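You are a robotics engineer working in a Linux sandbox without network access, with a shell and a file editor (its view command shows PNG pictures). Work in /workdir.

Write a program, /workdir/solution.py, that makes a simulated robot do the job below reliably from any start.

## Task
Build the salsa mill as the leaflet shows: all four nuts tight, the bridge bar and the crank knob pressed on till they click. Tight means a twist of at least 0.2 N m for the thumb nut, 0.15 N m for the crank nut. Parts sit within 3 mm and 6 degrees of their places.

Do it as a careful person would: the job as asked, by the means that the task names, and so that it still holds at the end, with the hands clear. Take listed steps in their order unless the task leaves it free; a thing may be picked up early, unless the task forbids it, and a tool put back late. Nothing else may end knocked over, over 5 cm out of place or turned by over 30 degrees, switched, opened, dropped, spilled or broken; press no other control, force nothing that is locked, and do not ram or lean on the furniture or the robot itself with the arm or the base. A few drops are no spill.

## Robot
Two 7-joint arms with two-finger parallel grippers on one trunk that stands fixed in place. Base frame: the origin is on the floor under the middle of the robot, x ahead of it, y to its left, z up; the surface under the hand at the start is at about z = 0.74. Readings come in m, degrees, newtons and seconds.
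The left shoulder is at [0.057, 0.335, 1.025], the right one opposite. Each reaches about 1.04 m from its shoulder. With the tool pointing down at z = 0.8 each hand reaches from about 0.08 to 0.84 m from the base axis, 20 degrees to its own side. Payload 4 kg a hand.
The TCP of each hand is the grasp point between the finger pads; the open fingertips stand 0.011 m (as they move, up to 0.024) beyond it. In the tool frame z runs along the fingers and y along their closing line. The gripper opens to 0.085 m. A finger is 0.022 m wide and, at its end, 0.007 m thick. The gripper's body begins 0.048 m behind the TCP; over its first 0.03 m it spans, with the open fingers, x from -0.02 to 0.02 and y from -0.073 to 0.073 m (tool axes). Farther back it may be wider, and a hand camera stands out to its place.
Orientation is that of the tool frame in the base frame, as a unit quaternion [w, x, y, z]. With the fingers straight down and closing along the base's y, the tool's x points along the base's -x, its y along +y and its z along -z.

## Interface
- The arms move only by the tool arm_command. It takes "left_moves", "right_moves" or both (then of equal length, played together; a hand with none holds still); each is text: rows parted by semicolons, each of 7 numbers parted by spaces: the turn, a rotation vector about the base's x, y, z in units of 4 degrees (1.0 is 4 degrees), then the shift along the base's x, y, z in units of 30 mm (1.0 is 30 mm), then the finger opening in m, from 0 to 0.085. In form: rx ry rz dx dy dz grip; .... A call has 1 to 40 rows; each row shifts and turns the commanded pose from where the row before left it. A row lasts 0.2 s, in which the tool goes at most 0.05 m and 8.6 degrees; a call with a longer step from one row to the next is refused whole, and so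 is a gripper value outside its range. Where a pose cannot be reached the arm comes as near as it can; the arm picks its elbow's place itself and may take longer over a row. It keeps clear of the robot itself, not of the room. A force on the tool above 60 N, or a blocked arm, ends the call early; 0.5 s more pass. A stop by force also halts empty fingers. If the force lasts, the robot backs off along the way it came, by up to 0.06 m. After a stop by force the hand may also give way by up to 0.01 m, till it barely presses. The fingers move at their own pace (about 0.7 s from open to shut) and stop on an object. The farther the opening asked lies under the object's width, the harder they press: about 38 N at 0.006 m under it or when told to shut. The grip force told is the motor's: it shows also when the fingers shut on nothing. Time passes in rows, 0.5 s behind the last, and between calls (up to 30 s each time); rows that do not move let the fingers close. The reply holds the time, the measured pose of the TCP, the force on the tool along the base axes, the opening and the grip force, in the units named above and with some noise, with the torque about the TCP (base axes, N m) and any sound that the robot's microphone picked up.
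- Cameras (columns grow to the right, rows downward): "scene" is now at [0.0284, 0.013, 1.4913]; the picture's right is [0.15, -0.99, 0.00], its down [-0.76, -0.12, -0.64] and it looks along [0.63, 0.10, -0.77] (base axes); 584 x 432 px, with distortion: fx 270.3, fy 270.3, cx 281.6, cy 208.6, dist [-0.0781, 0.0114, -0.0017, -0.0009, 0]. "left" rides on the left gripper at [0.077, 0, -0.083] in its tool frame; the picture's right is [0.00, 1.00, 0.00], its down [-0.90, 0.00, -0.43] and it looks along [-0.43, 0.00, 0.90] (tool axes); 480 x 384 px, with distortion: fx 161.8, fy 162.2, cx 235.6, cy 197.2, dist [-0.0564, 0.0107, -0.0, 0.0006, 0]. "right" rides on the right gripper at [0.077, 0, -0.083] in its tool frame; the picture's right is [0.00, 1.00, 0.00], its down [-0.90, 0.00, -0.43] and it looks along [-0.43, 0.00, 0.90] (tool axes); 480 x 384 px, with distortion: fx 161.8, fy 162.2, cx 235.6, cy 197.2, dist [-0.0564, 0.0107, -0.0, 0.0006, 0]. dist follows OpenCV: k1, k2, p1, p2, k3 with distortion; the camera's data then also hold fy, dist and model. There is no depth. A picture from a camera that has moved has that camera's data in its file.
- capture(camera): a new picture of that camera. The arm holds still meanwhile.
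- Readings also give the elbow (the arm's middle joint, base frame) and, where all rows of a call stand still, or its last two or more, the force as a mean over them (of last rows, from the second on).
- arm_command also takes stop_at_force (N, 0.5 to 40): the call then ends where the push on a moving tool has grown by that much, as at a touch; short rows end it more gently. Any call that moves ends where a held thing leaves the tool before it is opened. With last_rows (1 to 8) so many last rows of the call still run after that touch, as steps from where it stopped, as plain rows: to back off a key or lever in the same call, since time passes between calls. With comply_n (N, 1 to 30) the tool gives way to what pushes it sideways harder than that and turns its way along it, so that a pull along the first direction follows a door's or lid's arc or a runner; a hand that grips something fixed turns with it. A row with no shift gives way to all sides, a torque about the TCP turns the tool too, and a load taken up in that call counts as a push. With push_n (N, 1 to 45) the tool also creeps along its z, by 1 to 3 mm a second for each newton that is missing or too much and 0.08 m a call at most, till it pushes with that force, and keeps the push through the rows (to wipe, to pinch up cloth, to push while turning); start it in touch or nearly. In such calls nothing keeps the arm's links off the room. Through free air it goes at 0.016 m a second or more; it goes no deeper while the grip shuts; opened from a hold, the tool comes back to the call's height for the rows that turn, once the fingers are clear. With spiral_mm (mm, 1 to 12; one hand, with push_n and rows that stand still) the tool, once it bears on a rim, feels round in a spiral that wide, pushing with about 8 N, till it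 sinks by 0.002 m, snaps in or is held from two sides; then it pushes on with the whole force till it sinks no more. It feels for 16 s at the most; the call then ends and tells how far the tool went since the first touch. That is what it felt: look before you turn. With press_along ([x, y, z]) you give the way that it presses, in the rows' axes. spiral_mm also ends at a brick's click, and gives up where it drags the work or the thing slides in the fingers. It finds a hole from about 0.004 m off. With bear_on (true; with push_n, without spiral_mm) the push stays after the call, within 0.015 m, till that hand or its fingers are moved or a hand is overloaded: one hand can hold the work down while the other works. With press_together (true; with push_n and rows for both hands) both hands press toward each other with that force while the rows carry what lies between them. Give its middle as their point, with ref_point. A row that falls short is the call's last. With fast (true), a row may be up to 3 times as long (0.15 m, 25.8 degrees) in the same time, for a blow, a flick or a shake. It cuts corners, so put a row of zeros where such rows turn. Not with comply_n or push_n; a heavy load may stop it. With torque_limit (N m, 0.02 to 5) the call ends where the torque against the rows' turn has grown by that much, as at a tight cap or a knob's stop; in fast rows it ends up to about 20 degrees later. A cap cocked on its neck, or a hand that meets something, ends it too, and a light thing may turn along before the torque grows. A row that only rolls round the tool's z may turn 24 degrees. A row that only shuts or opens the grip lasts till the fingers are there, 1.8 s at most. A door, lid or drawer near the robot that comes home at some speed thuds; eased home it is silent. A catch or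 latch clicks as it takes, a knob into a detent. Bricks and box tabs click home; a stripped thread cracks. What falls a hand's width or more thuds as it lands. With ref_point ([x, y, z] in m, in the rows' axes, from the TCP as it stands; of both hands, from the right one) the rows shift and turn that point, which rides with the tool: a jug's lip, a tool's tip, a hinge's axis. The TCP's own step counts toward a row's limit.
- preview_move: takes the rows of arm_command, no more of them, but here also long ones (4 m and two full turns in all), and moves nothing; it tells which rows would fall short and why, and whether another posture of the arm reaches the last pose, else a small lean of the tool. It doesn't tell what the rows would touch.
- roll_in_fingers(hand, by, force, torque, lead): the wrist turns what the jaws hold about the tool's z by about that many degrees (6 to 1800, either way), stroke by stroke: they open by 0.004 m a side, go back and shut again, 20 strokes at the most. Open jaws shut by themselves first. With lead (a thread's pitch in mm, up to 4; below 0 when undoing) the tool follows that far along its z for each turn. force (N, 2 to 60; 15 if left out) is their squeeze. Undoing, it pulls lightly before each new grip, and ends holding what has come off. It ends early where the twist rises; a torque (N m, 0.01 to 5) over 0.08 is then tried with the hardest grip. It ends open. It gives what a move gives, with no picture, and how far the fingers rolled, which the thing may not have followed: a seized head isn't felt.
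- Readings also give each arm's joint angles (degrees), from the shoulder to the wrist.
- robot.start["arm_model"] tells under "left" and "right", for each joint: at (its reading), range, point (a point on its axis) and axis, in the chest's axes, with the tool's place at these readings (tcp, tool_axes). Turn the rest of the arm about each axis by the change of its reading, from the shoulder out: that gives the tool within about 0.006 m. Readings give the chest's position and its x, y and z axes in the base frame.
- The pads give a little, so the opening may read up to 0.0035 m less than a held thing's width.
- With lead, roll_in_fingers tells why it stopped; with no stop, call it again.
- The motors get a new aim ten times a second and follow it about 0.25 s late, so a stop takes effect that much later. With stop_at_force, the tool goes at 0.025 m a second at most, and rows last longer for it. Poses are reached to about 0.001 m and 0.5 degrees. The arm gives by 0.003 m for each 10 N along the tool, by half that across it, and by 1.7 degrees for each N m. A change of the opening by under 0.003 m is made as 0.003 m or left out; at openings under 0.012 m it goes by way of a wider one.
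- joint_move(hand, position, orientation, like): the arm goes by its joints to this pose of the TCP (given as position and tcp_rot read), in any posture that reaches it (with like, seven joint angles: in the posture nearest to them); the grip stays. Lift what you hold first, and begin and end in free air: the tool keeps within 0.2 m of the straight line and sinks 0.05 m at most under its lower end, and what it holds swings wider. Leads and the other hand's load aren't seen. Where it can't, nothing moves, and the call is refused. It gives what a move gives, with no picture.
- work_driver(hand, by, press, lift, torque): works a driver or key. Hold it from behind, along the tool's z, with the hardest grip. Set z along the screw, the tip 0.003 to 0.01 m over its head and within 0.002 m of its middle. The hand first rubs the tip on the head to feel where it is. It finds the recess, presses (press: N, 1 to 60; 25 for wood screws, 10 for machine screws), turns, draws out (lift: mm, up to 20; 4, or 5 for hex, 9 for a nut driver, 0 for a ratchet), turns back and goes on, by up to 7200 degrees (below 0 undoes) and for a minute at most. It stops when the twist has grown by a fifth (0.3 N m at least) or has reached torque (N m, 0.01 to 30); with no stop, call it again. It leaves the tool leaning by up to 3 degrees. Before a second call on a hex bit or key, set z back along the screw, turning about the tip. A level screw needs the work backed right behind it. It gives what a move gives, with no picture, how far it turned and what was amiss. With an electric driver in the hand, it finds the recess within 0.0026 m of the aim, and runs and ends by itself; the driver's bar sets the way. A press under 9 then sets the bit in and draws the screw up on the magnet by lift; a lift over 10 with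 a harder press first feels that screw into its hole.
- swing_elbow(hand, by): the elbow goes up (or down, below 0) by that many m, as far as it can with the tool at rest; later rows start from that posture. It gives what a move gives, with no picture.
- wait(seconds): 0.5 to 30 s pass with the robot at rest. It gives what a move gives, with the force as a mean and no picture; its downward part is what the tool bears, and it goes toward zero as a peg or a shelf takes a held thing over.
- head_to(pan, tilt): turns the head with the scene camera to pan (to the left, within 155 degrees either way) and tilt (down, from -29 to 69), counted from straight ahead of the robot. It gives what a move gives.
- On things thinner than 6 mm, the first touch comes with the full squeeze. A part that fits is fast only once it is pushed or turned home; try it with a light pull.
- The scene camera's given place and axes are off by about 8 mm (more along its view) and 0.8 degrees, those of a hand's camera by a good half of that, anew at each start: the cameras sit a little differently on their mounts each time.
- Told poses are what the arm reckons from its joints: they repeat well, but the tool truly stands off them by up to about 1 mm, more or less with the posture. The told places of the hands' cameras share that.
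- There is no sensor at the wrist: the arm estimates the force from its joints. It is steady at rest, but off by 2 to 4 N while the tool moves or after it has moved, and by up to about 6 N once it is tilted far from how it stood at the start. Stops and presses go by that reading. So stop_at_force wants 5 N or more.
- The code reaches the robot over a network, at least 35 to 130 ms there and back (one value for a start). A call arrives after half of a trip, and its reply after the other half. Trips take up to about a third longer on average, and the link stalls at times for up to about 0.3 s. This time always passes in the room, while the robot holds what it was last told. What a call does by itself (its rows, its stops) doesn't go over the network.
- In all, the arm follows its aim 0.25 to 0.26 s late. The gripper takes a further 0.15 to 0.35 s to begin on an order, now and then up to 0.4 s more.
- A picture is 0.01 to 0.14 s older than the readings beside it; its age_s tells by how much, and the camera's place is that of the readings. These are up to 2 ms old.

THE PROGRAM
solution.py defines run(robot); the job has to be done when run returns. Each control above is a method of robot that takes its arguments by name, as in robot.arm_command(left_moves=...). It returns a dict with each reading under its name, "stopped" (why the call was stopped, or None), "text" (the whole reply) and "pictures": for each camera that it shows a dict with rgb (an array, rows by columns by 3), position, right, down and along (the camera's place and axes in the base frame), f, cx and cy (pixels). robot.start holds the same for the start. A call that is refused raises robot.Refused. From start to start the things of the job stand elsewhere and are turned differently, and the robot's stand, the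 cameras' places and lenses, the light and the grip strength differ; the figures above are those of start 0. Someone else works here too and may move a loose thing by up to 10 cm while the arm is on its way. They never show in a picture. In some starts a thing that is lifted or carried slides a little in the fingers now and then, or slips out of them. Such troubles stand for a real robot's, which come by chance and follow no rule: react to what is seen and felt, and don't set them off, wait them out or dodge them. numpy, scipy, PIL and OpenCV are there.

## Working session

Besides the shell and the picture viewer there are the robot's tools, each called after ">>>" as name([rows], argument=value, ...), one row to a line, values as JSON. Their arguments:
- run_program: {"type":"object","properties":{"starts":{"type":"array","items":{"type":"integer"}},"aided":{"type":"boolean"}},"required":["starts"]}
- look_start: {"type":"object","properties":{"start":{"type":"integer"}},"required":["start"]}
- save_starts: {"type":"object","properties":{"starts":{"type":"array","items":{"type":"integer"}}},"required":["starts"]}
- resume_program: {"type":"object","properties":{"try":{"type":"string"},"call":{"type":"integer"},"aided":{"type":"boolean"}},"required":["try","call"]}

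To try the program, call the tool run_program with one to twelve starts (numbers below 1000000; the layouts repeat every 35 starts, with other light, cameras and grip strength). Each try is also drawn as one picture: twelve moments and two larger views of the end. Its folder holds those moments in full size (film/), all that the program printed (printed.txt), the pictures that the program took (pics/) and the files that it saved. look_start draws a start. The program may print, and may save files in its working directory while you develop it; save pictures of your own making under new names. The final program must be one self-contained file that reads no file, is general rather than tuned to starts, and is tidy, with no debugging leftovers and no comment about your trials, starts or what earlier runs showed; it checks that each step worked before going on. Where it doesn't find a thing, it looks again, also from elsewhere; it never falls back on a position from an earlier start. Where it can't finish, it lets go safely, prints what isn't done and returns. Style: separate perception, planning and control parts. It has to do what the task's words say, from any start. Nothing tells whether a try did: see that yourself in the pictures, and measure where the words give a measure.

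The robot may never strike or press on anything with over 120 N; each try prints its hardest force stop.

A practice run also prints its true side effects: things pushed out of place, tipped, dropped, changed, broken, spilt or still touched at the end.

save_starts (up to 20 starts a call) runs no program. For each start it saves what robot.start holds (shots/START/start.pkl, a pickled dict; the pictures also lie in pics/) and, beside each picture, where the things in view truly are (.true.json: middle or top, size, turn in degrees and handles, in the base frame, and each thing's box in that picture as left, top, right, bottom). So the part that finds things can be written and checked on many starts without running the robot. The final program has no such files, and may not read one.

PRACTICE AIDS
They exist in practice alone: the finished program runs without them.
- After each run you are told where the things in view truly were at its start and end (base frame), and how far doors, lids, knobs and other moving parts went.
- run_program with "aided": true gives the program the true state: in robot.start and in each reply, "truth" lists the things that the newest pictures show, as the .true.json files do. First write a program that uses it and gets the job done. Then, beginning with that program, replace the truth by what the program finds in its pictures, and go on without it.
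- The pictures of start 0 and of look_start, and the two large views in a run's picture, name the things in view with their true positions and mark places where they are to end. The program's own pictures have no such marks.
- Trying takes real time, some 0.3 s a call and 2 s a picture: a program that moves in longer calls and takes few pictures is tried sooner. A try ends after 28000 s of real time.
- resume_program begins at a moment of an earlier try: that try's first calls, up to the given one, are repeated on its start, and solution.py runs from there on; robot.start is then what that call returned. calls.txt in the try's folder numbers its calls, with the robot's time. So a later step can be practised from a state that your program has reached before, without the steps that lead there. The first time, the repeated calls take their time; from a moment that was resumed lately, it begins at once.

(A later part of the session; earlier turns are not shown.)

```bash
cd /workdir; cat src/c_models.py
```

```text
# ======================================================================================
# The things of the job
# ======================================================================================

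TABLE_Z, BOARD_Z = 0.740, 0.752
ROD_CIRCLE = 80
RODS = [tuple(ROD_CIRCLE * heading(angle)[:2]) for angle in (90, 210, 330)]

# Tones (brightness, redness, yellowness; see View.tones) with their spreads.
TONES = {"table": ((0, 0, 0), (0.22, 0.07, 0.09)), "wood": ((0.7, 0.23, 0.41), (0.25, 0.07, 0.09)),
         "red": ((0.2, 0.9, 0.28), (0.5, 0.25, 0.18)), "white": ((1.0, 0.01, 0.02), (0.35, 0.08, 0.1)),
         "steel": ((0.5, 0.04, 0.06), (0.35, 0.08, 0.12)), "black": ((-0.5, 0.05, 0.08), (0.25, 0.13, 0.2)),
         "brown": ((0.35, 0.28, 0.45), (0.3, 0.07, 0.1)), "yellow": ((0.35, 0.26, 1.2), (0.5, 0.1, 0.3)),
         "brass": ((0.35, 0.23, 0.82), (0.5, 0.1, 0.2))}


class Kind:
    """A sort of thing.

    period: the turn about its z that leaves it alike; 0 if it is round.
    rests: the ways it can lie, as tilt and azimuth of the direction in it that then points up; usual ones first.
    roundish: seen from above it is so nearly round that its yaw takes a search of its own.
    either_end: it is alike upside down.
    slender: its sides look the same when it is slid along its x.
    """

    def __init__(self, name, tone, shape, period=0, rests=(0,), count=1, roundish=False, either_end=False,
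                 slender=False):
        self.name, self.tone, self.shape, self.period, self.count = name, tone, shape, period, count
        self.roundish, self.either_end, self.slender = roundish, either_end, slender
        self.is_small = shape.radius < 0.03
        rests = [rest if isinstance(rest, tuple) else (rest, 0) for rest in rests]
        self.rests = [turn(UP, about) @ turn(Y_AXIS, tilt) @ UP for tilt, about in rests]


def nut_shape(bore, head):
    return Shape([Lathe([(bore, 0), (8, 0), (8, 6), (head, 6), (head, 16), (bore, 16)])], step=1.2)


def board_shape(middle, fittings):
    """A board with its pegs and blocks, in the frame of the part that lies 12 mm above it on those blocks."""
    return Shape([Box((*middle, -18), (310, 340, 12)), *fittings], step=6)


BASE = Kind("base", "white", Shape([
    Lathe([(0, 0), (97, 0), (100, 3.5), (100, 19.5), (0, 19.5)]), tube(39.3, 42.5, 19.5, 23.5),
    *[pin(4, 19.5, 148, at, 1.2) for at in RODS]], step=3), period=120, roundish=True)
BOWL = Kind("bowl", "white", Shape([
    Lathe([(0, 0), (36, 0), (50, 30), (50, 58), (46.4, 58), (46.4, 30), (31, 6), (0, 6)])], step=3), rests=(0, 65, 180))
LEG = Kind("leg", "brown", Shape([tube(4.7, 10.8, 0, 100)]), rests=(0, 90), count=3, either_end=True)
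RING = Kind("ring", "red", Shape([
    Lathe([(55, 0), (71, 0), (71, 8), (57, 8), (55, 6)]), *[tube(5, 12.6, 0, 8, at) for at in RODS],
    *[Box((x, y, 12), (6, 5, 8)) for x in (-67, 67) for y in (-10, 10)]], step=2.5),
    period=360, roundish=True)
THUMB_NUT = Kind("thumb nut", "brass", nut_shape(4.4, 12.5), rests=(0, 90, 180), count=3)
HOPPER = Kind("hopper", "steel", Shape([
    Lathe([(43.6, 0), (52, 0), (54, 3), (54, 20), (61, 20), (61, 23), (57, 24), (67.6, 60), (64.5, 60), (51.2, 20),
           (51.2, 4), (43.6, 4)]),
    *[Box((x, 0, 58.5), (25, 23.6, 3)) for x in (-77.5, 77.5)], *[pin(3, 60, 74, (x, 0), 1) for x in (-80, 80)],
    *[Box((x, 0, 23), (14, 10, 5)) for x in (-64, 64)]], step=3),
    period=180, rests=(0, (70, 90), (168, 90)), roundish=True)
SIEVE = Kind("sieve", "white", Shape([pin(49.3, 0, 3), pin(7.7, 3, 26, chamfer=1.5)], step=2.5), rests=(0, 152))
PADDLES = Shape([Box((28 * side, 0, 8.6), (34, 25.8, 2.6), turn(X_AXIS, 32 * side)) for side in (-1, 1)], step=1.2)
ROTOR = Kind("rotor", "yellow", Shape([
    Lathe([(9.3, 0), (13, 0), (13, 30), (0, 30), (0, 26), (9.3, 26)]), pin(6.2, 30, 66), Box((0, 0, 70), (8, 8, 8)),
    pin(2.4, 74, 86, chamfer=0.7), *PADDLES.bodies]), period=180, rests=(0, (90, 90)))
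SPRING = Kind("spring", "steel", Shape([tube(7.4, 9.8, 0, 22)], step=1.2), rests=(0, 90), either_end=True)
BAR = Kind("bar", "red", Shape([Box((0, 0, 4), (180, 26, 8))],
                               [pin(7.5, 0, 8), *[pin(3.7, 0, 8, (x, 0)) for x in (-80, 80)]]),
           period=180, rests=(0, (90, 90)), either_end=True, slender=True)
CRANK = Kind("crank", "white", Shape([Box((32, 0, 4), (86, 22, 8)), pin(3.7, 8, 32, (64, 0), 1)],
                                     [Box((0, 0, 4), (9.3, 9.3, 8))], step=1.5),
             period=360, rests=(0, (99, 90), (99, -90), 162), slender=True)
KNOB = Kind("knob", "red", Shape([
    Lathe([(4.5, 0), (10.3, 0), (10.8, 23), (14, 33), (14, 38), (8.5, 44), (0, 44), (0, 26), (4.5, 26)])], step=1.5),
    rests=(83.6, 0, 180))
CRANK_NUT = Kind("crank nut", "black", nut_shape(3.6, 13.2), rests=(0, 90, 180))
PARTS = [BASE, RING, BAR, HOPPER, BOWL, SIEVE, CRANK, LEG, ROTOR, KNOB, THUMB_NUT, CRANK_NUT, SPRING]

# How high on its host a nut sits when it is down, its thread's pitch, and the torque that it is tightened to.
Thread = collections.namedtuple("Thread", "seated pitch torque")
THUMB_THREAD, CRANK_THREAD = Thread(128 * MM, 1.25 * MM, 0.35), Thread(76 * MM, 1.0 * MM, 0.26)

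LEAFLET = Kind("leaflet", "white", Shape([Box((77, 0, 131), (4, 424, 302), turn(Y_AXIS, 30))], step=8), period=360)
BOARDS = {
    RING: Kind("ring's board", "wood", board_shape((51, -57), [
        *[pin(3, -12, 6, (x, -191)) for x in (-75, -15, 45)], *[pin(3, -12, 18, (175, y)) for y in (-41, 19, 79)],
        *[Box(63 * heading(angle) - 6 * UP, (15, 15, 12)) for angle in (30, 150, 270)]]), period=360),
    BAR: Kind("bar's board", "wood", board_shape((60, 144), [
        pin(5, -12, 6, (46, 60)), pin(7, -12, 6, (161, 125)), pin(3, -12, 6, (180, 280)), pin(3, -12, 6, (180, 220)),
        *[Box((x, 0, -6), (12, 34, 12)) for x in (-47, 47, 135, 175)]]), period=360),
}
STORED_AT = {BASE: TABLE_Z, LEG: BOARD_Z, RING: BOARD_Z + 0.012, BAR: BOARD_Z + 0.012, CRANK: BOARD_Z + 0.012}
STORED_BESIDE = {RING: {LEG: [(175, y, -12) for y in (-41, 19, 79)]}, BAR: {CRANK: [(122, 0, 0)]}}


def tip_depth(opening):
    """How far the fingertips stand beyond the TCP; the fingers swing on links."""
    link = 57 * MM
    return 24.3 * MM - link + np.sqrt(link ** 2 - (opening / 2 - 6 * MM) ** 2)


def hand_boxes(opening):
    """The gripper with its camera and wrist as boxes in the tool frame; the two pads come first."""
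    half, tip = opening / 2 / MM, tip_depth(opening) / MM
    pads, links = [], []
    for side in (-1, 1):
        pads.append(Box((0, side * (half + 3.6), tip - 19), (22, 7.2, 38)))
        links.append(Box((0, side * (half + 10), tip - 23), (22, 6.5, 36)))
        links.append(Box((0, side * (half + 16), tip - 47.5), (28, 30, 13)))
        for (y0, z0), (y1, z1), width in (((half + 27, tip - 50), (57 + half / 5, -62 - half * 0.6), 36),
                                          ((half + 7, tip - 44), (13, -68), 39)):
            slant = turn(X_AXIS, np.degrees(np.arctan2(z1 - z0, side * (y1 - y0))))
            links.append(Box((0, side * (y0 + y1) / 2, (z0 + z1) / 2),
                             (width, np.hypot(y1 - y0, z1 - z0) + 10, 13), slant))
    body = [Box((0, 0, -60), (40, 58, 24)), Box((0, 0, -85), (40, 112, 30)), Box((0, 0, -130), (76, 76, 64)),
            Box((-44, 0, -102), (29, 36, 41)), Box((53, 0, -153), (40, 98, 30)), Box((0, 0, -250), (84, 84, 180)),
            Box((70, 0, -104), (56, 30, 44))]
    return pads + links + body
```

```bash
cd /workdir; cat src/r_job.py src/p_arm.py
```

```text
# ======================================================================================
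# The job
# ======================================================================================

class GiveUp(Exception):
    """A step cannot be finished."""


class Job:
    """The steps of the leaflet. Each is checked, and tried again from a fresh look if it did not work."""

    def __init__(self, robot):
        self.link, self.scene = Link(robot), Scene()
        self.hands = Skills(self.link, self.scene)
        self.planner = self.hands.planner
        self.last_seen = {}

    def persist(self, what, attempt, tries=10):
        """Repeats an attempt till it returns something."""
        for _ in range(tries):
            try:
                self.hands.empty_hands()
                result = attempt()
                if result:
                    return result
            except Setback as setback:
                if str(setback) != getattr(self, "said", None):  #DEV
                    self.said = str(setback)  #DEV
                    print(f"{what}: {setback}.")  #DEV
                note("SETBACK", setback)  #DEV
                if isinstance(setback, Dropped):
                    self.lose(setback.thing)
        raise GiveUp(what)

    # ---- knowing where things are ----

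    def take_stock(self):
        """Surveys the table; the things found at first serve to calibrate the cameras for a second search."""
        left, right = map(self.hands.survey, self.hands.arms)
        for arm, views in zip(self.hands.arms, (left, right)):
            arm.camera.mount, arm.camera.grey = calibrate_mount(views), table_grey(views)
        self.scene.take_stock(left + right)
        for views in (left, right):
            sharpen_mount(views, self.scene.things)
        self.scene.take_stock(left + right)
        return self.scene.of(BASE)

    def lose(self, thing, mistaken=False):
        """Forgets a thing; where it was seen by mistake, it is not taken to be again while another place will do."""
        self.scene.things.remove(thing)
        self.scene.ruled_out += [thing] * mistaken
        self.last_seen[thing.kind] = thing.middle

    def hunt(self, kind):
        """Looks for a missing part: where it was last seen, round the mill, and then all over the table."""
        places = [self.last_seen.pop(kind)] if kind in self.last_seen else []
        for place in places:
            place = np.r_[place[:2], BOARD_Z + 0.02]
            search = self.scene.search_near(self.hands.look_at(place, 0.17, 3), place, 0.19)
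            found = search.find(kind, highest=self.scene.top_near(place))
            if found:
                break
        else:
            views = [view for arm in self.hands.arms for view in self.hands.survey(arm)]
            found = Search(views, self.scene.low, self.scene.high, self.scene.things, self.scene.ruled_out).find(kind)
        if not found:
            self.scene.ruled_out.clear()
            raise Setback(f"no {kind.name} is to be seen")
        self.scene.things += found

    def inspect(self, thing, seat=None):
        """Takes a close look at a loose thing, and at the mill if that is near; loses it if it is gone."""
        views = self.hands.look_at(thing.middle, 0.05 + 0.35 * thing.kind.shape.radius)
        if seat and seat.is_near(thing):
            if not self.scene.follow_seat(seat.host, views):
                self.hands.find_mill()
                raise Setback("the mill has moved")
            if self.scene.sits_at(thing, seat.nearest_goal(thing), views):
                return
        if thing.misses > 2 or not self.scene.confirm(thing, views):
            self.lose(thing, mistaken=True)
            raise Setback(f"the {thing.kind.name} is not where it was")
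        self.scene.refresh_neighbours(thing, views)

    # ---- steps ----

    def bring_base_near(self):
        """Makes one move toward having the base within easy reach; returns it once it is."""
        self.hands.find_mill()
        base = self.scene.base
        site = self.planner.mill_site(base)
        way = np.linspace(base.pose.p, base.pose.p if site is None else site, 8)
        if norm(way[-1] - way[0]) < 0.012:
            self.planner.keep_clear = [base.pose.p]
            return base
        self.planner.keep_clear = list(way)
        for thing in self.scene.loose():
            gap = min(norm((thing.cloud - point)[:, :2], axis=1).min() for point in way[1:])
            on_table = thing.cloud[:, 2].min() < BOARD_Z - 5 * MM
            if gap < (0.112 if on_table else 0.102) and any(self.planner.ways_aside(thing)):
                self.inspect(thing)
                self.hands.carry_out(self.planner.ways_aside(thing))
                return None
        self.hands.drag(base, unit(site - way[0]) * min(norm(site - way[0]), 0.07))
        return None

    def install(self, kind, seat):
        """Brings a part of this kind onto a seat, and sees it sit there."""
        def attempt():
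            if not self.scene.loose(kind):
                self.hunt(kind)
            thing = min(self.scene.loose(kind), key=lambda thing: norm(thing.pose.p - seat.nearest_goal(thing).p))
            self.inspect(thing, seat)
            goal = seat.nearest_goal(thing)
            note("inspected", kind.name, mm(thing.pose.p), "off", mm(thing.pose.p - goal.p, 1), round(thing.pose.tilt, 1), round(misplacement(thing, goal), 2))  #DEV
            if misplacement(thing, goal) <= 1:
                self.scene.build_in(thing, seat.host, goal)
                return thing
            self.hands.carry_out(self.planner.next_moves(thing, seat))
            return None
        return self.persist(f"put the {kind.name} in its place", attempt, 16)

    def tighten(self, nut, thread, crank=None, skew=None):
        """Screws a nut down and sees it sit there; a crank under it is held, and first turned back by its skew."""
        offset, skews = Pose([*nut.host.pose.local(nut.pose.p)[:2], thread.seated]), iter([skew])

        def attempt():
            if crank:
                self.point_crank(crank, 25)
            with self.hands.at_nut(nut, nut.host.pose.p[2] + thread.seated, crank) as (arm, tool, holder):
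                if next(skews, None) is None:
                    tight = self.hands.screw_down(arm, tool, thread)
                else:
                    tight = self.hands.reseat_crank(arm, holder, -skew)
            views = self.hands.look_over(nut, 0.042, arm=arm)
            return self.scene.nut_is_down(nut, nut.host.pose @ offset, views) and tight
        self.persist(f"tighten the {nut.kind.name}", attempt, 6)

    def point_crank(self, crank, within):
        """Swings the crank till it points along the ring, as on the leaflet, to within an angle."""
        ring = self.scene.of(RING)[0]
        for _ in range(16):
            if abs(wrap(crank.pose.yaw - ring.pose.yaw)) < within:
                break
            self.hands.swing_crank(crank, ring.pose.yaw)
            self.hands.look_over(crank)

    def fasten_crank(self, crank, nut):
        """Tightens the crank nut; slackens it and starts anew while that leaves the crank askew on its square."""
        def slacken():
            with self.hands.at_nut(nut, nut.pose.p[2], crank) as (arm, _, _):
                return arm.twist(-250, CRANK_THREAD.pitch, 1)

        def skew():
            return self.persist("see how the crank sits", lambda: self.hands.gauge_crank(crank), 3)

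        self.tighten(nut, CRANK_THREAD, crank)
        for _ in range(4):
            if abs(skew()) < 4.8:
                break
            self.persist("slacken the crank nut", slacken, 4)
            self.tighten(nut, CRANK_THREAD, crank, skew())

    def click_on(self, kind, seat, spots):
        thing, spots = self.install(kind, seat), itertools.cycle(spots)

        def attempt():
            if not thing.clicked:
                self.hands.press(thing, next(spots))
            return thing.clicked
        self.persist(f"press the {kind.name} on till it clicks", attempt, 4)
        return thing

    def straighten(self, ring, bar, crank):
        """Takes up the play: sets the hopper in the middle and the crank along the ring, as on the leaflet."""
        leeway = (1 + 0.15 * i for i in itertools.count())

        def attempt():
            stray, slack = self.scene.stray(bar.host, self.hands.look_over(crank)), next(leeway)
            note("crank yaw", round(wrap(crank.pose.yaw - ring.pose.yaw), 1), "stray", mm(stray, 1))  #DEV
            if norm(stray) > 1.4 * MM * slack:
                self.hands.draw(bar, crank, -stray)
            elif abs(wrap(crank.pose.yaw - ring.pose.yaw)) > 2 * slack:
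                self.hands.swing_crank(crank, ring.pose.yaw)
            else:
                return True
            return False
        self.persist("set the hopper and the crank straight", attempt, 8)

    def build(self):
        self.persist("find the base", self.take_stock, 2)
        base = self.persist("bring the base within reach", self.bring_base_near, 16)
        self.install(BOWL, seat_on(base, 20, 4, 3))
        for rod in RODS:
            self.install(LEG, seat_on(base, 20, 128, 40, rod))
        ring = self.install(RING, seat_on(base, 120, 28, 15, yaws=self.planner.ring_yaws(base)))
        for rod in RODS:
            self.tighten(self.install(THUMB_NUT, seat_on(base, 135.5, 12.5, 8, rod)), THUMB_THREAD)
        hopper = self.install(HOPPER, seat_on(ring, -12, 20, 2.5, yaws=(0, 180)))
        sieve = self.install(SIEVE, seat_on(hopper, 4, 16, 8))
        along = hopper.pose.yaw - sieve.pose.yaw
        rotor = self.install(ROTOR, seat_on(sieve, 3, 23, 15, yaws=(along, along + 180)))
        self.install(SPRING, seat_on(rotor, 30, 56, 30))
        bar = self.click_on(BAR, seat_on(hopper, 60, 33, 3, yaws=(0, 180)), [(30, 0, 8), (-30, 0, 8)])
        ahead = 180 * round(wrap(ring.pose.yaw - rotor.pose.yaw) / 180)
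        crank = self.install(CRANK, seat_on(rotor, 66, 20, 4, yaws=[ahead]))
        self.fasten_crank(crank, self.install(CRANK_NUT, seat_on(rotor, 82, 5, 3.5)))
        self.click_on(KNOB, seat_on(crank, 8, 24, 14, (64, 0)), [(0, 0, 44)])
        self.straighten(ring, bar, crank)

    def clear_away(self):
        """Puts down what the hands hold and takes them well clear of the work."""
        for step in (self.hands.empty_hands, *(functools.partial(self.hands.park, arm) for arm in self.hands.arms)):
            try:
                step()
            except Setback as setback:
                print(f"While clearing away: {setback}.")


def run(robot):
    job = Job(robot)
    try:
        job.build()
        print("The salsa mill is built.")
    except GiveUp as step:
        print(f"Not done: could not {step}; the leaflet's later steps are left undone.")
    finally:
        job.clear_away()


# ======================================================================================
# Control: one arm
# ======================================================================================

class Setback(Exception):
    """A step did not go as planned; the job may look again and retry."""


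class Dropped(Setback):
    """A thing has slipped out of the fingers."""

    def __init__(self, thing):
        super().__init__(f"the {thing.kind.name} slipped out of the fingers")
        self.thing = thing


class Link:
    """The connection to the robot; keeps its latest readings and counts the clicks that it has heard."""

    def __init__(self, robot):
        self.robot, self.readings, self.clicks = robot, robot.start, 0

    def call(self, name, **arguments):
        try:
            reply = getattr(self.robot, name)(**arguments)
        except self.robot.Refused as refusal:
            raise Setback(f"{name} was refused: {refusal}") from refusal
        if "left_position" in reply:
            self.readings = reply
        sounds = [line for line in reply.get("text", "").splitlines() if line.startswith("heard")]
        self.clicks += any("snap" in line or "click" in line for line in sounds)
        return reply


class Arm:
    """One arm with its gripper and camera. Each move starts from the measured pose, and so makes up for the last."""

    MOST_ROWS = 40

    def __init__(self, link, name):
        self.link, self.name, self.side = link, name, 1 if name == "left" else -1
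        start = link.robot.start
        self.reach = Reach(start["arm_model"][name], Pose(start["chest position"], np.array(start["chest axes"]).T))
        self.camera, self.load = Camera(), None
        self.asked = min(self.opening, FULL_OPENING)

    def reading(self, key):
        return self.link.readings[f"{self.name}_{key}"]

    @property
    def pose(self):
        w, x, y, z = self.reading("tcp_rot")
        return Pose(self.reading("position"), Rotation.from_quat([x, y, z, w]).as_matrix())

    @property
    def opening(self):
        return self.reading("gripper_width")

    @property
    def force(self):
        return np.array(self.reading("wrist_force"))

    @property
    def roll(self):
        return self.reading("joint angles")[6] * self.reach.roll_sense

    @property
    def is_wound_up(self):
        """Whether the shoulder's joints have wandered so far that the first one may soon meet its end."""
        _, forward, twist = self.reading("joint angles")[:3]
        return forward < 0 or abs(twist) > 75

    def is_at(self, pose, distance=4 * MM, angle=3):
        return norm(self.pose.p - pose.p) < distance and turn_between(self.pose, pose) < angle

    def body(self, opening):
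        """Points on the hand, as it is and at another opening, and on its load, in the tool's frame."""
        parts = [hand_at(width).skin[::3] for width in (self.opening, self.opening if self.load else opening)]
        return np.vstack(parts + ([self.load.hold.apply(self.load.thing.kind.shape.cloud[::3])] if self.load else []))

    def rows(self, poses):
        rows = []
        for before, after in zip(poses, poses[1:]):
            numbers = [*np.degrees(rotvec_of(after.R @ before.R.T)) / 4, *(after.p - before.p) / 0.03, self.asked]
            rows.append(" ".join(f"{number:.5f}" for number in numbers))
        return {f"{self.name}_moves": "; ".join(rows)}

    def play(self, poses, **options):
        """Runs through dense poses; tells whether they ran to their end."""
        poses = [self.pose, *poses]
        for first in range(0, len(poses) - 1, self.MOST_ROWS):
            reply = self.link.call("arm_command", **self.rows(poses[first:first + self.MOST_ROWS + 1]), **options)
            if self.load:
                load = self.load
                load.thing.pose = self.pose @ load.hold
                if "left the tool" in reply["text"] or self.opening < MM:
                    self.load = None
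                    raise Dropped(load.thing)
            if reply["stopped"] or "out of reach" in reply["text"]:
                return False
        return True

    def move(self, *waypoints, step=0.04, **options):
        poses = self.reach.route(self.pose, self.roll, waypoints, step, 7.5)
        return self.play(poses + poses[-1:], **options)

    def feel(self, *waypoints, force=12, step=5 * MM):
        """A slow move that ends at a touch; tells whether it ran to its end."""
        return self.move(*waypoints, step=step, stop_at_force=force)

    def unwind(self, tool):
        """Goes by the joints to a pose in free air, into the posture with the elbow up; stays if there is no way."""
        x, y, z, w = Rotation.from_matrix(tool.R).as_quat()
        inward = -self.side * azimuth(tool.p - self.reach.shoulder)
        like = [inward, 25, 0, 80, 0, 75, self.reach.posture(tool)[4] * self.reach.roll_sense]
        with contextlib.suppress(Setback):
            self.link.call("joint_move", hand=self.name, position=tool.p.tolist(), orientation=[w, x, y, z], like=like)
        note("unwind", self.name, self.reading("joint angles"))  #DEV

    def can_follow(self, waypoints):
        poses = self.reach.route(self.pose, self.roll, waypoints, 0.15, 40)
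        try:
            return "every row is in reach" in self.link.call("preview_move", **self.rows([self.pose, *poses]))["text"]
        except Setback:
            return True

    def grip(self, opening):
        if opening:
            self.load = None
        self.asked = float(np.clip(opening, 0, FULL_OPENING))
        self.play([self.pose])

    def search_hole(self, radius):
        """Bears down lightly and feels round in a spiral till the load sinks."""
        self.play([self.pose] * 3, push_n=10, spiral_mm=radius / MM, press_along=[0, 0, -1])

    def roll_bearing(self, angle, force, **options):
        """Turns the hand about the upright through its TCP while it bears down; tells whether it turned all the way."""
        start = self.pose
        poses = [start.turned(turn(UP, angle * share)) for share in np.r_[np.zeros(4), np.linspace(0, 1, 20)]]
        return self.play(poses, push_n=force, **options)

    def twist(self, angle, pitch, torque):
        """Turns what lies between the jaws; returns by how much, and why it stopped if it did."""
        reply = self.link.call("roll_in_fingers", hand=self.name, by=angle, lead=np.copysign(pitch / MM, angle),
                               torque=torque)
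        self.asked = float(np.clip(self.opening, 0, FULL_OPENING))
        return reply.get("fingers rolled", 0), reply["stopped"] or ""

    def look(self):
        self.link.call("wait", seconds=0.5)
        picture = self.link.call("capture", camera=self.name)["pictures"][self.name]
        return View(picture, self.camera, self.reading("position"), self.opening)
```

```bash
cd /workdir; cat src/g_search.py src/h_scene.py
```

```text
class Thing:
    """A thing of some kind at a pose. Its score tells how well the pictures back that pose.

    Once it is built in, its host is the thing that it sits on; `clicked` tells whether it has snapped onto that.
    `misses` counts how often in a row the fingers have not got hold of it.
    """

    def __init__(self, kind, pose, score=1.0):
        self.kind, self.pose, self.score = kind, pose, score
        self.host, self.clicked, self.misses = None, False, 0

    @property
    def middle(self):
        return self.pose.apply(self.kind.shape.middle)

    @property
    def cloud(self):
        return self.pose.apply(self.kind.shape.cloud)

    def near(self, other, gap=0.0):
        return norm(self.middle - other.middle) < self.kind.shape.radius + other.kind.shape.radius + gap

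    def clashes(self, other):
        """Whether this thing would be in the other one, have its very edges, or lie behind the leaflet."""
        if other.kind.tone == "wood" or not self.near(other):
            return False
        if other.kind is LEAFLET:
            x, y, z = other.pose.local(self.cloud).T
            depth = (x - 0.58 * z)[np.abs(y) < 0.25]
            return len(depth) > 0 and (depth.max() > 0.008 or depth.mean() > -0.008)
        edges = self.pose.apply(self.kind.shape.points)
        return np.isfinite(cKDTree(other.cloud).query(edges, distance_upper_bound=3.5 * MM)[0]).mean() > 0.35

    def rest_error(self, rest):
        """The least turn that brings this direction of the thing, or one alike to it, straight up."""
        up = self.pose.R[2]
        if self.kind.either_end and up[2] < 0:
            rest = -rest
        period = self.kind.period or 1e-6
        rest = turn(UP, round((azimuth(up) - azimuth(rest)) / period) * period) @ rest
        return shortest_turn(self.pose.R @ rest, UP)

    def at_rest(self):
        """The nearest pose in which it would rest flat."""
        return self.pose.turned(min(map(self.rest_error, self.kind.rests), key=turn_angle), self.middle)

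    @property
    def leans(self):
        return turn_between(self.pose, self.at_rest()) > 8


def blockers(thing, things):
    """The (shape, pose) pairs that may hide some of a thing."""
    return [(other.kind.shape, other.pose) for other in things
            if other is not thing and other.kind.tone != "wood" and other.near(thing, 0.1)]


def best_views(thing, views, count):
    points = thing.cloud[spread_out(len(thing.kind.shape.cloud), 30)]
    worth = [view.shows(points).mean() / norm(view.pose.p - thing.middle) ** 2 for view in views]
    return [views[i] for i in np.argsort(worth)[::-1][:count] if worth[i] > 0]


def backing(shape, pose, views, others):
    """How well the views back a rough pose."""
    edges = Edges(shape, pose, views, 4, others)
    return edges.support(1.5).mean() if edges.count else 0


def slid_to_fit(shape, pose, views, others):
    """A pose, slid along its x to where the views back the ends and holes of a slender shape as well as its sides."""
    return max((pose @ Pose(X_AXIS * shift * MM) for shift in range(-24, 25, 2)),
               key=lambda slid: backing(shape, slid, views, others))


def tone_share(thing, views, others):
    """The share of a thing's visible surface that has its kind's tone."""
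    shape, (middle, spread) = thing.kind.shape, TONES[thing.kind.tone]
    points = shape.cloud[spread_out(len(shape.cloud), 300)]
    alike = [np.zeros(1)]
    for view in views:
        eye = thing.pose.local(view.pose.p)
        facing = thing.pose.apply(points[shape.first_hit(eye, points - eye) > 0.998])
        pixels = view.project(facing[view.shows(facing, others)])
        if len(pixels):
            tones = view.tones(sample(view.rgb, pixels[None]))[0]
            alike.append(norm((tones - middle) / spread, axis=1) < 2.5)
    return np.concatenate(alike).mean()


def fit_thing(kind, pose, views, known, any_yaw=False):
    """The thing that the views show near a pose; one that all but rests flat is taken to rest flat."""
    thing = Thing(kind, pose)
    views, others = best_views(thing, views, 5), blockers(thing, known)
    prior = looseness(5 * MM, 4 * MM, 12, 12)
    if any_yaw:
        thing.pose, _ = refine(kind.shape, pose, views, prior, others, blurs=(2.5, 1.2))
        thing.pose = max((thing.pose @ upright((0, 0, 0), yaw) for yaw in np.arange(0, kind.period, 5)),
                         key=lambda turned: backing(kind.shape, turned, views[:3], others))
    if kind.slender:
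        thing.pose, _ = refine(kind.shape, pose, views, looseness(5 * MM, MM, 0.5, 12), others, blurs=(3, 2, 1.2))
        thing.pose = slid_to_fit(kind.shape, thing.pose, views[:3], others)
    thing.pose, thing.score = refine(kind.shape, thing.pose, views, prior, others, blurs=(3.0, 2.0, 1.2, 0.8, 0.6))
    flat = thing.at_rest()
    if norm(flat.apply(kind.shape.cloud) - thing.cloud, axis=1).max() < 2.5 * MM:
        thing.pose, thing.score = refine(kind.shape, flat, views, looseness(2 * MM, 2 * MM, 0.05, 3), others, (0.8, 0.6))
    thing.score *= min(1, 0.4 + tone_share(thing, views[:3], others))
    thing.score *= 1 if turn_angle(thing.rest_error(kind.rests[0])) < 15 else 0.9
    return thing


def sharpen_mount(views, things):
    """Corrects where a camera sits on its tool, from those things in its views that stand at a known height."""
    camera = views[0].camera
    anchors = [thing for thing in things if thing.kind in STORED_AT and thing.pose.tilt < 3
               and abs(thing.pose.p[2] - STORED_AT[thing.kind]) < 0.01]
    poses = [upright([*thing.pose.p[:2], STORED_AT[thing.kind]], thing.pose.yaw) for thing in anchors]
    prior = np.diag(np.r_[2 * MM, 2 * MM, 5 * MM, [0.005] * 3, np.tile([3 * MM, 3 * MM, 0.05], len(anchors))] ** -2)
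    so_far = np.zeros(len(prior))
    for blur in (4, 3, 2, 1.2, 0.8, 0.6):
        found = []
        for (i, thing), view in itertools.product(enumerate(anchors), views):
            edges = Edges(thing.kind.shape, poses[i], [view], 2.5 * blur + 1, blockers(thing, things))
            if edges.count:
                per_shift, per_turn = np.hsplit(edges.motion, 2)
                per_turn = per_turn + np.cross(edges.centre - view.pose.p, per_shift)
                motion = np.zeros((edges.count, len(prior)))
                motion[:, :6] = -np.c_[per_shift @ view.tool.R, per_turn @ view.tool.R]
                motion[:, 6 + 3 * i:9 + 3 * i] = edges.motion[:, [0, 1, 5]]
                found.append((motion, edges.offsets, edges.strengths))
        if not found:
            return
        change = best_change(*map(np.concatenate, zip(*found)), prior, so_far, blur)
        so_far += change
        camera.mount = moved_by(camera.mount, camera.mount.p, change)
        poses = [moved_by(pose, pose.apply(thing.kind.shape.middle), np.array([x, y, 0, 0, 0, yaw]))
                 for thing, pose, (x, y, yaw) in zip(anchors, poses, change[6:].reshape(-1, 3))]
    note("sharpened", len(anchors), mm(so_far[:3], 1), np.degrees(so_far[3:6]).round(2))  #DEV


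def leaning(kind):
    """Directions of a thing that point up when it leans on a board's edge or a peg."""
    most = min(np.degrees(np.arctan2(BOARD_Z - TABLE_Z, kind.shape.radius)), 45)
    ups = {}
    for rest in kind.rests[:2 if kind.shape.radius < 0.06 else 1]:
        for angle, about in itertools.product((most / 2, most), range(0, 360, 45) if kind.period else (90, 270)):
            up = shortest_turn(UP, rest) @ turn(heading(about), angle) @ UP
            ups[tuple(up) if kind.period else round(angle_between(up, UP))] = up
    return list(ups.values())


def tipped(thing):
    """Poses at a thing's place in which it leans to one side or another."""
    return [thing.at_rest().turned(turn(heading(about), angle), thing.middle)
            for angle, about in itertools.product((25, 45), range(0, 360, 45))]


class Search:
    """A search for things within a box of space, in some views, beside the things that are known."""

    PLAUSIBLE = 0.38

    def __init__(self, views, low, high, known=(), ruled_out=()):
        self.views, self.low, self.high = views, np.array(low), np.array(high)
        self.known, self.ruled_out = list(known), ruled_out

    def layers(self):
        return Layers(self.views, self.low, self.high)

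    def free_cells(self):
        """The cells within the box that no known thing takes up."""
        layers = self.layers
        taken = np.zeros(layers.size[[2, 0, 1]], bool)
        for thing in self.known:
            cells = np.round((thing.cloud - layers.low) / layers.CELL).astype(int)
            x, y, z = cells[((cells >= 0) & (cells < layers.size)).all(1)].T
            for rise, dx, dy in itertools.product((0,) if thing.kind.tone == "wood" else (-1, 0, 1), (-1, 0), (-1, 0)):
                taken[np.clip(z + rise, 0, len(taken) - 1), x + dx, y + dy] = True
        inside = [(self.low[i] <= layers.ticks[i]) & (layers.ticks[i] <= self.high[i]) for i in (0, 1)]
        return (~taken & inside[0][:, None] & inside[1]).ravel()

    def guesses(self, kind, ups, highest, count, yaws=None):
        """The most promising poses for a thing that rests with one of these directions up."""
        matches, free = [], self.free_cells() if ups else None
        for up in ups:
            span = 360 if abs(up[2]) < 0.9999 else 0 if kind.roundish else kind.period
            step = np.clip(np.degrees(5 * MM / kind.shape.radius), 3, 20) * (8 if kind.roundish else 1)
            matches += self.layers.matches(kind, up, yaws or np.arange(0, max(span, 1), step), highest, free)
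        picked = []
        for score, pose in sorted(matches, key=lambda match: -match[0]):
            if len(picked) == count or score < 0.12:
                break
            guess = Thing(kind, pose, score)
            twins = [other for other in picked if norm((other.middle - guess.middle)[:2]) < kind.shape.radius * 0.7]
            if len(twins) < 3 and all(angle_between(other.pose.axis, pose.axis) > 25
                                      or abs(other.middle[2] - guess.middle[2]) > 7 * MM for other in twins):
                picked.append(guess)
        return [guess.pose for guess in picked]

    def nudged(self, kind, pose):
        """The most promising poses for a thing that has been pushed a little way from this one."""
        thing = Thing(kind, pose)
        views, others = best_views(thing, self.views, 2), blockers(thing, self.known)
        poses = [pose.shifted(np.array([x, y, 0]) * MM) for x, y in itertools.product(range(-28, 29, 4), repeat=2)]
        return heapq.nlargest(4, poses, key=lambda shifted: backing(kind.shape, shifted, views, others))

    def seeds(self, kind, count, expected, highest):
        """Yields lists of poses to try: where things are expected, near there, and resting in ever less usual ways."""
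        yield list(expected)
        nudged = [seed for pose in expected for seed in self.nudged(kind, pose)]
        yield nudged + self.guesses(kind, kind.rests[:1], highest, 3 * count + 3)
        for ups in (kind.rests[1:], leaning(kind)):
            yield self.guesses(kind, ups, highest, 3 * count + 3)

    def is_new(self, thing, found):
        return (thing.score > self.PLAUSIBLE and thing.cloud[:, 2].min() > TABLE_Z - 6 * MM
                and not any(map(thing.clashes, self.known + found))
                and not any(other.kind is thing.kind and norm(other.middle - thing.middle) < 0.012
                            for other in self.ruled_out))

    def find(self, kind, count=1, expected=(), highest=BOARD_Z + 0.014):
        """Up to count things of a kind; the search ends as soon as it is sure of them."""
        fits = [fit_thing(kind, pose, self.views, self.known) for pose in expected if kind.roundish]
        sure = 0.5 if kind.shape.radius > 0.04 else 0.64

        def is_unmoved(fit):
            return any(norm(fit.pose.p - pose.p) < 5 * MM and angle_between(fit.pose.axis, pose.axis) < 6
                       for pose in expected)

        def fits_from(poses):
            return [fit_thing(kind, pose, self.views, self.known, kind.roundish) for pose in poses]

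        def best():
            picked = []
            for thing in sorted(fits, key=lambda fit: -fit.score * (1.1 if is_unmoved(fit) and not fit.leans else 1)):
                if len(picked) < count and self.is_new(thing, picked):
                    picked.append(thing)
            return picked

        for stage, seeds in enumerate(self.seeds(kind, count, expected, highest)):
            fits += fits_from(seeds)
            fits += fits_from([thing.at_rest() for thing in best()])
            found = best()
            if len(found) == count and found[-1].score > sure and (stage or all(map(is_unmoved, found))):
                break
        else:
            fits += fits_from([pose for thing in found if kind.is_small for pose in tipped(thing)])
            found = best()
        note("find", kind.name, len(fits), [(round(t.score, 2), mm(t.middle), round(t.pose.tilt)) for t in sorted(fits, key=lambda fit: -fit.score)[:count + 1]], len(found))  #DEV
        self.known += found
        return found


# ======================================================================================
# Perception: the scene
# ======================================================================================

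class Load:
    """A thing between the fingers: its pose in the tool's frame, and the point of it that they pinch."""

    def __init__(self, thing, tool, grasp):
        hold = tool.inverse() @ thing.pose
        self.hold = hold.shifted(-Y_AXIS * hold.apply(grasp.pinched)[1])
        self.thing, self.width, self.pinched = thing, grasp.width, grasp.pinched

    @property
    def grasp(self):
        return Grasp(self.hold.inverse(), self.pinched, self.width)

    def measure(self, view, known):
        """Finds the thing in the hand, where it may have slid or swung; tells whether it is there."""
        shape, pose = self.thing.kind.shape, view.tool @ self.hold
        closing, others = view.tool.R[:, 1], blockers(Thing(self.thing.kind, pose), known)
        axes = upright((0, 0, 0), azimuth(closing) - 90).R
        prior = looseness((0.6 * MM, 0.7 * MM), 2.5 * MM, (2.5, 5), 2.5, axes)

        def fit(slide, swing):
            seed = pose.turned(turn(closing, swing), pose.apply(self.pinched)).raised(-slide * MM)
            found, score = refine(shape, seed, [view], prior, others, (2.5, 1.5, 1, 0.6), self.pinched)
            return score - 0.04 * bool(slide or swing) - 0.001 * (abs(slide) + abs(swing)), found

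        fits = [fit(slide, 0) for slide in (0, -5, 5, 10, 16, 23)]
        if max(score for score, _ in fits) < 0.55 or self.thing.kind is KNOB:  # a swung knob looks much the same
            fits += [fit(slide, swing) for slide in (0, 7, 15) for swing in (-45, -28, -13, 13, 28, 45)]
        score, found = max(fits, key=lambda fit: fit[0])
        note("in hand", self.thing.kind.name, round(score, 2), len(fits), mm(found.apply(self.pinched) - pose.apply(self.pinched), 1), np.degrees(rotvec_of(found.R @ pose.R.T) @ axes).round(1))  #DEV
        if score < 0.3:
            return False
        self.hold, self.thing.pose = view.tool.inverse() @ found, found
        return True


class Scene:
    """What is known of the table and the things on it."""

    def __init__(self):
        self.things, self.ruled_out = [], []
        self.low, self.high = np.array([0.24, -0.74, TABLE_Z]), np.array([1.08, 0.82, TABLE_Z + 0.128])

    def of(self, kind):
        return [thing for thing in self.things if thing.kind is kind]

    def loose(self, kind=None):
        return [thing for thing in self.things if thing.kind in PARTS and thing.kind is not BASE
                and thing.host is None and kind in (None, thing.kind)]

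    def carried_by(self, thing):
        """A thing and all that is built onto it."""
        return [thing] + [part for other in self.things if other.host is thing for part in self.carried_by(other)]

    def besides(self, thing):
        left_out = self.carried_by(thing)
        return [other for other in self.things if other not in left_out]

    def shift(self, thing, pose):
        change = pose @ thing.pose.inverse()
        change.R = spin(rotvec_of(change.R))
        for part in self.carried_by(thing):
            part.pose = change @ part.pose

    def take_stock(self, views):
        """Finds the table's edges, the leaflet, the boards and the parts in views of the whole table."""
        search = Search(views, self.low, self.high)
        self.low[0], self.low[1], self.high[1] = search.layers.table_bounds()
        search.low, search.high = self.low + [0.33, 0, 0], self.high
        search.known += self.leaflet_in(search)
        search.low, expected = self.low, {}
        for kind in PARTS:
            found = search.find(kind, kind.count, expected.get(kind, ()))
            board = self.board_under(found[0], views, search.known) if found and kind in BOARDS else None
            if board:
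                search.known.append(board)
                expected.update({stored: [board.pose @ Pose(np.array(place) * MM) for place in places]
                                 for stored, places in STORED_BESIDE[kind].items()})
        self.things = search.known

    @staticmethod
    def leaflet_in(search):
        """The leaflet that stands at the back of the table, in a list that is empty if it is not to be seen."""
        seeds = [pose.shifted(pose.R[:, 1] * side) for side in (0, -0.03, 0.03)
                 for pose in search.guesses(LEAFLET, [UP], TABLE_Z, 2, range(-30, 31, 3))]
        fits = [Thing(LEAFLET, *refine(LEAFLET.shape, seed, search.views, looseness(0.01, 0.5 * MM, 0.3, 3),
                                       blurs=(3, 2, 1))) for seed in seeds]
        note("leaflet", [(round(fit.score, 2), mm(fit.pose.p), round(fit.pose.yaw)) for fit in fits])  #DEV
        return sorted((fit for fit in fits if fit.score > 0.4), key=lambda fit: -fit.score)[:1]

    @staticmethod
    def board_under(part, views, known):
        """The board on whose blocks the ring or the bar lies; it also tells which way round the part is."""
        kind, fits = BOARDS[part.kind], []
        for yaw in range(0, 360, 120 if part.kind is RING else 180):
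            board = Thing(kind, upright([*part.pose.p[:2], BOARD_Z + 0.012], part.pose.yaw + yaw))
            board.pose, board.score = refine(kind.shape, board.pose, best_views(board, views, 6),
                                             looseness(4 * MM, 0.1 * MM, 0.02, 2), blockers(board, known), (3, 2, 1))
            fits.append((board.score, yaw, board))
        score, yaw, board = max(fits)
        note("board", part.kind.name, round(score, 2), yaw, mm(board.pose.p), round(board.pose.yaw))  #DEV
        if score < 0.25:
            return None
        part.pose = part.pose @ upright((0, 0, 0), yaw)
        return board

    def search_near(self, views, point, distance, without=None):
        """A search round a point; by the mill it also covers what may lie on the mill."""
        low, high = np.maximum(point - distance, self.low), np.minimum(point + distance, self.high)
        low[2], high[2] = TABLE_Z, TABLE_Z + 0.3
        return Search(views, low, np.maximum(high, low + 0.04), self.besides(without), self.ruled_out)

    def top_near(self, point):
        """The highest level that something near a point may have come to rest on."""
        tops = [part.cloud[:, 2].max() for base in self.of(BASE) if norm((base.pose.p - point)[:2]) < 0.25
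                for part in self.carried_by(base)]
        return max(tops + [BOARD_Z + 0.025])

    def confirm(self, thing, views):
        """Finds a loose thing again in close views, at or near its place; tells whether it is there."""
        search = self.search_near(views, thing.middle, 0.11 + thing.kind.shape.radius, thing)
        highest = max(thing.cloud[:, 2].min() + 0.01, BOARD_Z + 0.014)
        found = search.find(thing.kind, expected=[thing.pose], highest=highest)
        if found:
            pose = found[0].pose
            if thing.kind.period:
                turns = np.arange(0, 360, thing.kind.period)
                pose = min((pose @ upright((0, 0, 0), yaw) for yaw in turns), key=lambda p: turn_between(p, thing.pose))
            self.shift(thing, pose)
        return bool(found)

    def is_still_there(self, thing, view):
        """Checks a thing's pose in one more view, and sharpens it."""
        pose, score = refine(thing.kind.shape, thing.pose, [view], looseness(2 * MM, 0.7 * MM, 1, 2),
                             blockers(thing, self.besides(thing)))
        note("still there", thing.kind.name, round(score, 2), mm(pose.p - thing.pose.p, 1), round(turn_between(pose, thing.pose), 1))  #DEV
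        if score < 0.38 or norm(pose.apply(thing.kind.shape.middle) - thing.middle) > 4 * MM:
            return False
        self.shift(thing, pose)
        return True

    def sits_at(self, thing, goal, views):
        """Whether a thing shows at a goal better than it does caught somewhere above it."""
        shape, others = thing.kind.shape, blockers(thing, self.besides(thing))
        pose, score = refine(shape, goal, views, looseness(1.5 * MM, 1.5 * MM, 2, 3), others, (2.5, 1.5, 1, 0.6))
        rivals = [refine(shape, goal.raised(rise * MM), views, looseness(2 * MM, 4 * MM, 8, 8), others, (3, 2, 1, 0.6))
                  for rise in (5, 12, 22)]
        note("sits", thing.kind.name, round(score, 2), mm(pose.p - goal.p, 1), round(turn_between(pose, goal), 1), [(round(s, 2), mm(p.p - goal.p)) for p, s in rivals])  #DEV
        if score < max(0.35, *(rival - 0.05 for _, rival in rivals)):
            return False
        thing.pose = pose
        return True

    def nut_is_down(self, nut, goal, views):
        """Measures how high a nut stands on its thread; tells whether it is down at its goal."""
        fits = [refine(nut.kind.shape, goal.raised(rise * MM), views, looseness(1 * MM, 2 * MM, 1, 1),
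                       blockers(nut, self.besides(nut))) for rise in (0, 3, 6)]
        nut.pose, score = max(fits, key=lambda fit: fit[1])
        note("nut", round(score, 2), mm(nut.pose.p - goal.p, 1))  #DEV
        return score > 0.35 and nut.pose.p[2] - goal.p[2] < 2 * MM

    def refresh_neighbours(self, thing, views):
        """Sharpens the poses of the loose things next to one, as far as the views show them well."""
        for other in self.loose():
            if other is not thing and other.near(thing, 0.05):
                fit = fit_thing(other.kind, other.pose, views, self.besides(other))
                if fit.score > 0.6:
                    other.pose = fit.pose

    @property
    def base(self):
        return self.of(BASE)[0]

    def mill_shape(self):
        return Assembly([(part.kind.shape, part.pose) for part in self.carried_by(self.base)])

    def follow_mill(self, views, seed=None):
        """Fits the mill as a whole, standing on the table; tells whether it is about where it was thought to be."""
        base = self.base
        seed = seed or upright([*base.pose.p[:2], TABLE_Z], base.pose.yaw)
        others = [(thing.kind.shape, thing.pose) for thing in self.loose() if thing.near(base, 0.15)]
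        pose, score = refine(self.mill_shape(), seed, views, looseness(3 * MM, 0.5 * MM, 0.001, 2), others, (3, 2, 1, 0.6))
        note("  mill", round(score, 2), mm(pose.p - base.pose.p, 1), round(wrap(pose.yaw - base.pose.yaw), 1), mm(pose.p, 1))  #DEV
        if score > 0.36:
            self.shift(base, pose)
        return score > 0.36

    def find_mill(self, views):
        """Finds the mill again after it has been shifted and turned, by its large round parts."""
        base, shape = self.base, self.mill_shape()
        search, places = self.search_near(views, base.middle, 0.23, base), [base.pose]
        for part in self.carried_by(base):
            if part.kind.roundish:
                places += search.guesses(part.kind, [UP], part.pose.p[2] + 4 * MM, 2)
        seeds = [upright([*place.p[:2], TABLE_Z], base.pose.yaw + yaw) for place in places for yaw in range(-60, 60, 4)]
        return self.follow_mill(views, max(seeds, key=lambda seed: backing(shape, seed, views[:2], ())))

    def follow_part(self, part, views):
        """Fits a part of the mill within the play that its seat leaves it; rotor and crank may have turned far."""
        turnable = part.kind in (ROTOR, CRANK)
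        prior, others = looseness(0.6 * MM, 0.01 * MM, 0.01, 3 if turnable else 0.5), blockers(part, self.things)

        def fit(angle):
            found, score = refine(part.kind.shape, part.pose.turned(turn(UP, angle)), views, prior, others,
                                  (2.5, 1.5, 1, 0.6), pivot=np.zeros(3))
            return score - 0.03 * bool(angle), found

        angles = (0, -6, 6, -13, 13, -22, 22) if turnable and len(views) > 1 else (0,)
        score, pose = max(map(fit, angles), key=lambda fit: fit[0])
        note("  part", part.kind.name, round(score, 2), mm(pose.p - part.pose.p, 1), round(wrap(pose.yaw - part.pose.yaw), 1), round(pose.tilt, 1))  #DEV
        if score > 0.5 and norm(pose.p - part.pose.p) < 3 * MM:
            self.shift(part, pose if part.kind is CRANK else Pose(pose.p, part.pose.R))
            part.pose = pose
        elif part.kind is CRANK and len(views) > 1:
            self.find_crank(part, views)

    def find_crank(self, crank, views):
        """Turns the rotor with the crank on it to where the views show that, if it has gone a long way round."""
        others = blockers(crank, self.besides(crank))
        worth = {angle: backing(CRANK.shape, crank.pose.turned(turn(UP, angle)), views[:2], others)
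                 for angle in range(-180, 180, 3)}
        angle = max(worth, key=worth.get)
        note("find crank", angle, round(worth[angle], 2), round(max(worth[near] for near in range(-21, 22, 3)), 2))  #DEV
        if worth[angle] > 1.25 * max(worth[near] for near in range(-21, 22, 3)):
            self.shift(crank.host, crank.host.pose.turned(turn(UP, angle)))

    def follow_seat(self, host, views):
        """Fits the mill, and then those of its parts that may have moved on it under or beside a host."""
        if not self.follow_mill(views):
            return False
        for part in self.carried_by(self.base):
            if part.kind in (ROTOR, CRANK) or part is host and part.kind in (HOPPER, SIEVE):
                self.follow_part(part, views)
        return True

    def stray(self, hopper, views):
        """How far the hopper stands off the base's axis."""
        mill, places = self.carried_by(self.base), []
        for parts in ([hopper, *self.of(BAR)], [part for part in mill if part not in self.carried_by(hopper)]):
            others = [(other.kind.shape, other.pose) for other in mill if other not in parts]
            places.append(refine(Assembly([(part.kind.shape, part.pose) for part in parts]), parts[0].pose, views,
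                                 looseness(2 * MM, 0.3 * MM, 0.001, 1), others, (2.5, 1.5, 1, 0.6))[0].p)
        self.shift(hopper, hopper.pose.shifted((places[0] - hopper.pose.p) * [1, 1, 0]))
        return (places[0] - places[1]) * [1, 1, 0]

    def skew(self, crank, views):
        """By how much the crank is turned against the square of its shaft, as the rotor's paddles tell."""
        rotor = crank.host
        square = rotor.pose.yaw + wrap(crank.pose.yaw - rotor.pose.yaw, 90)
        fits = [refine(PADDLES, upright(rotor.pose.p, square + angle), views, looseness(MM, MM, 0.01, 2),
                       blockers(rotor, self.things), (2, 1.5, 1, 0.6), np.zeros(3)) for angle in range(-9, 10, 3)]
        rotor.pose = upright(rotor.pose.p, max(fits, key=lambda fit: fit[1])[0].yaw)
        return wrap(crank.pose.yaw - rotor.pose.yaw, 90)

    def build_in(self, thing, host, goal):
        """Notes that a thing sits on a host: where it was seen, but at the goal's height and as upright."""
        seen = min(alike_poses(thing), key=lambda pose: pose.tilt)
        thing.pose, thing.host = seen.turned(shortest_turn(seen.axis, goal.axis)).raised(goal.p[2] - seen.p[2]), host
```

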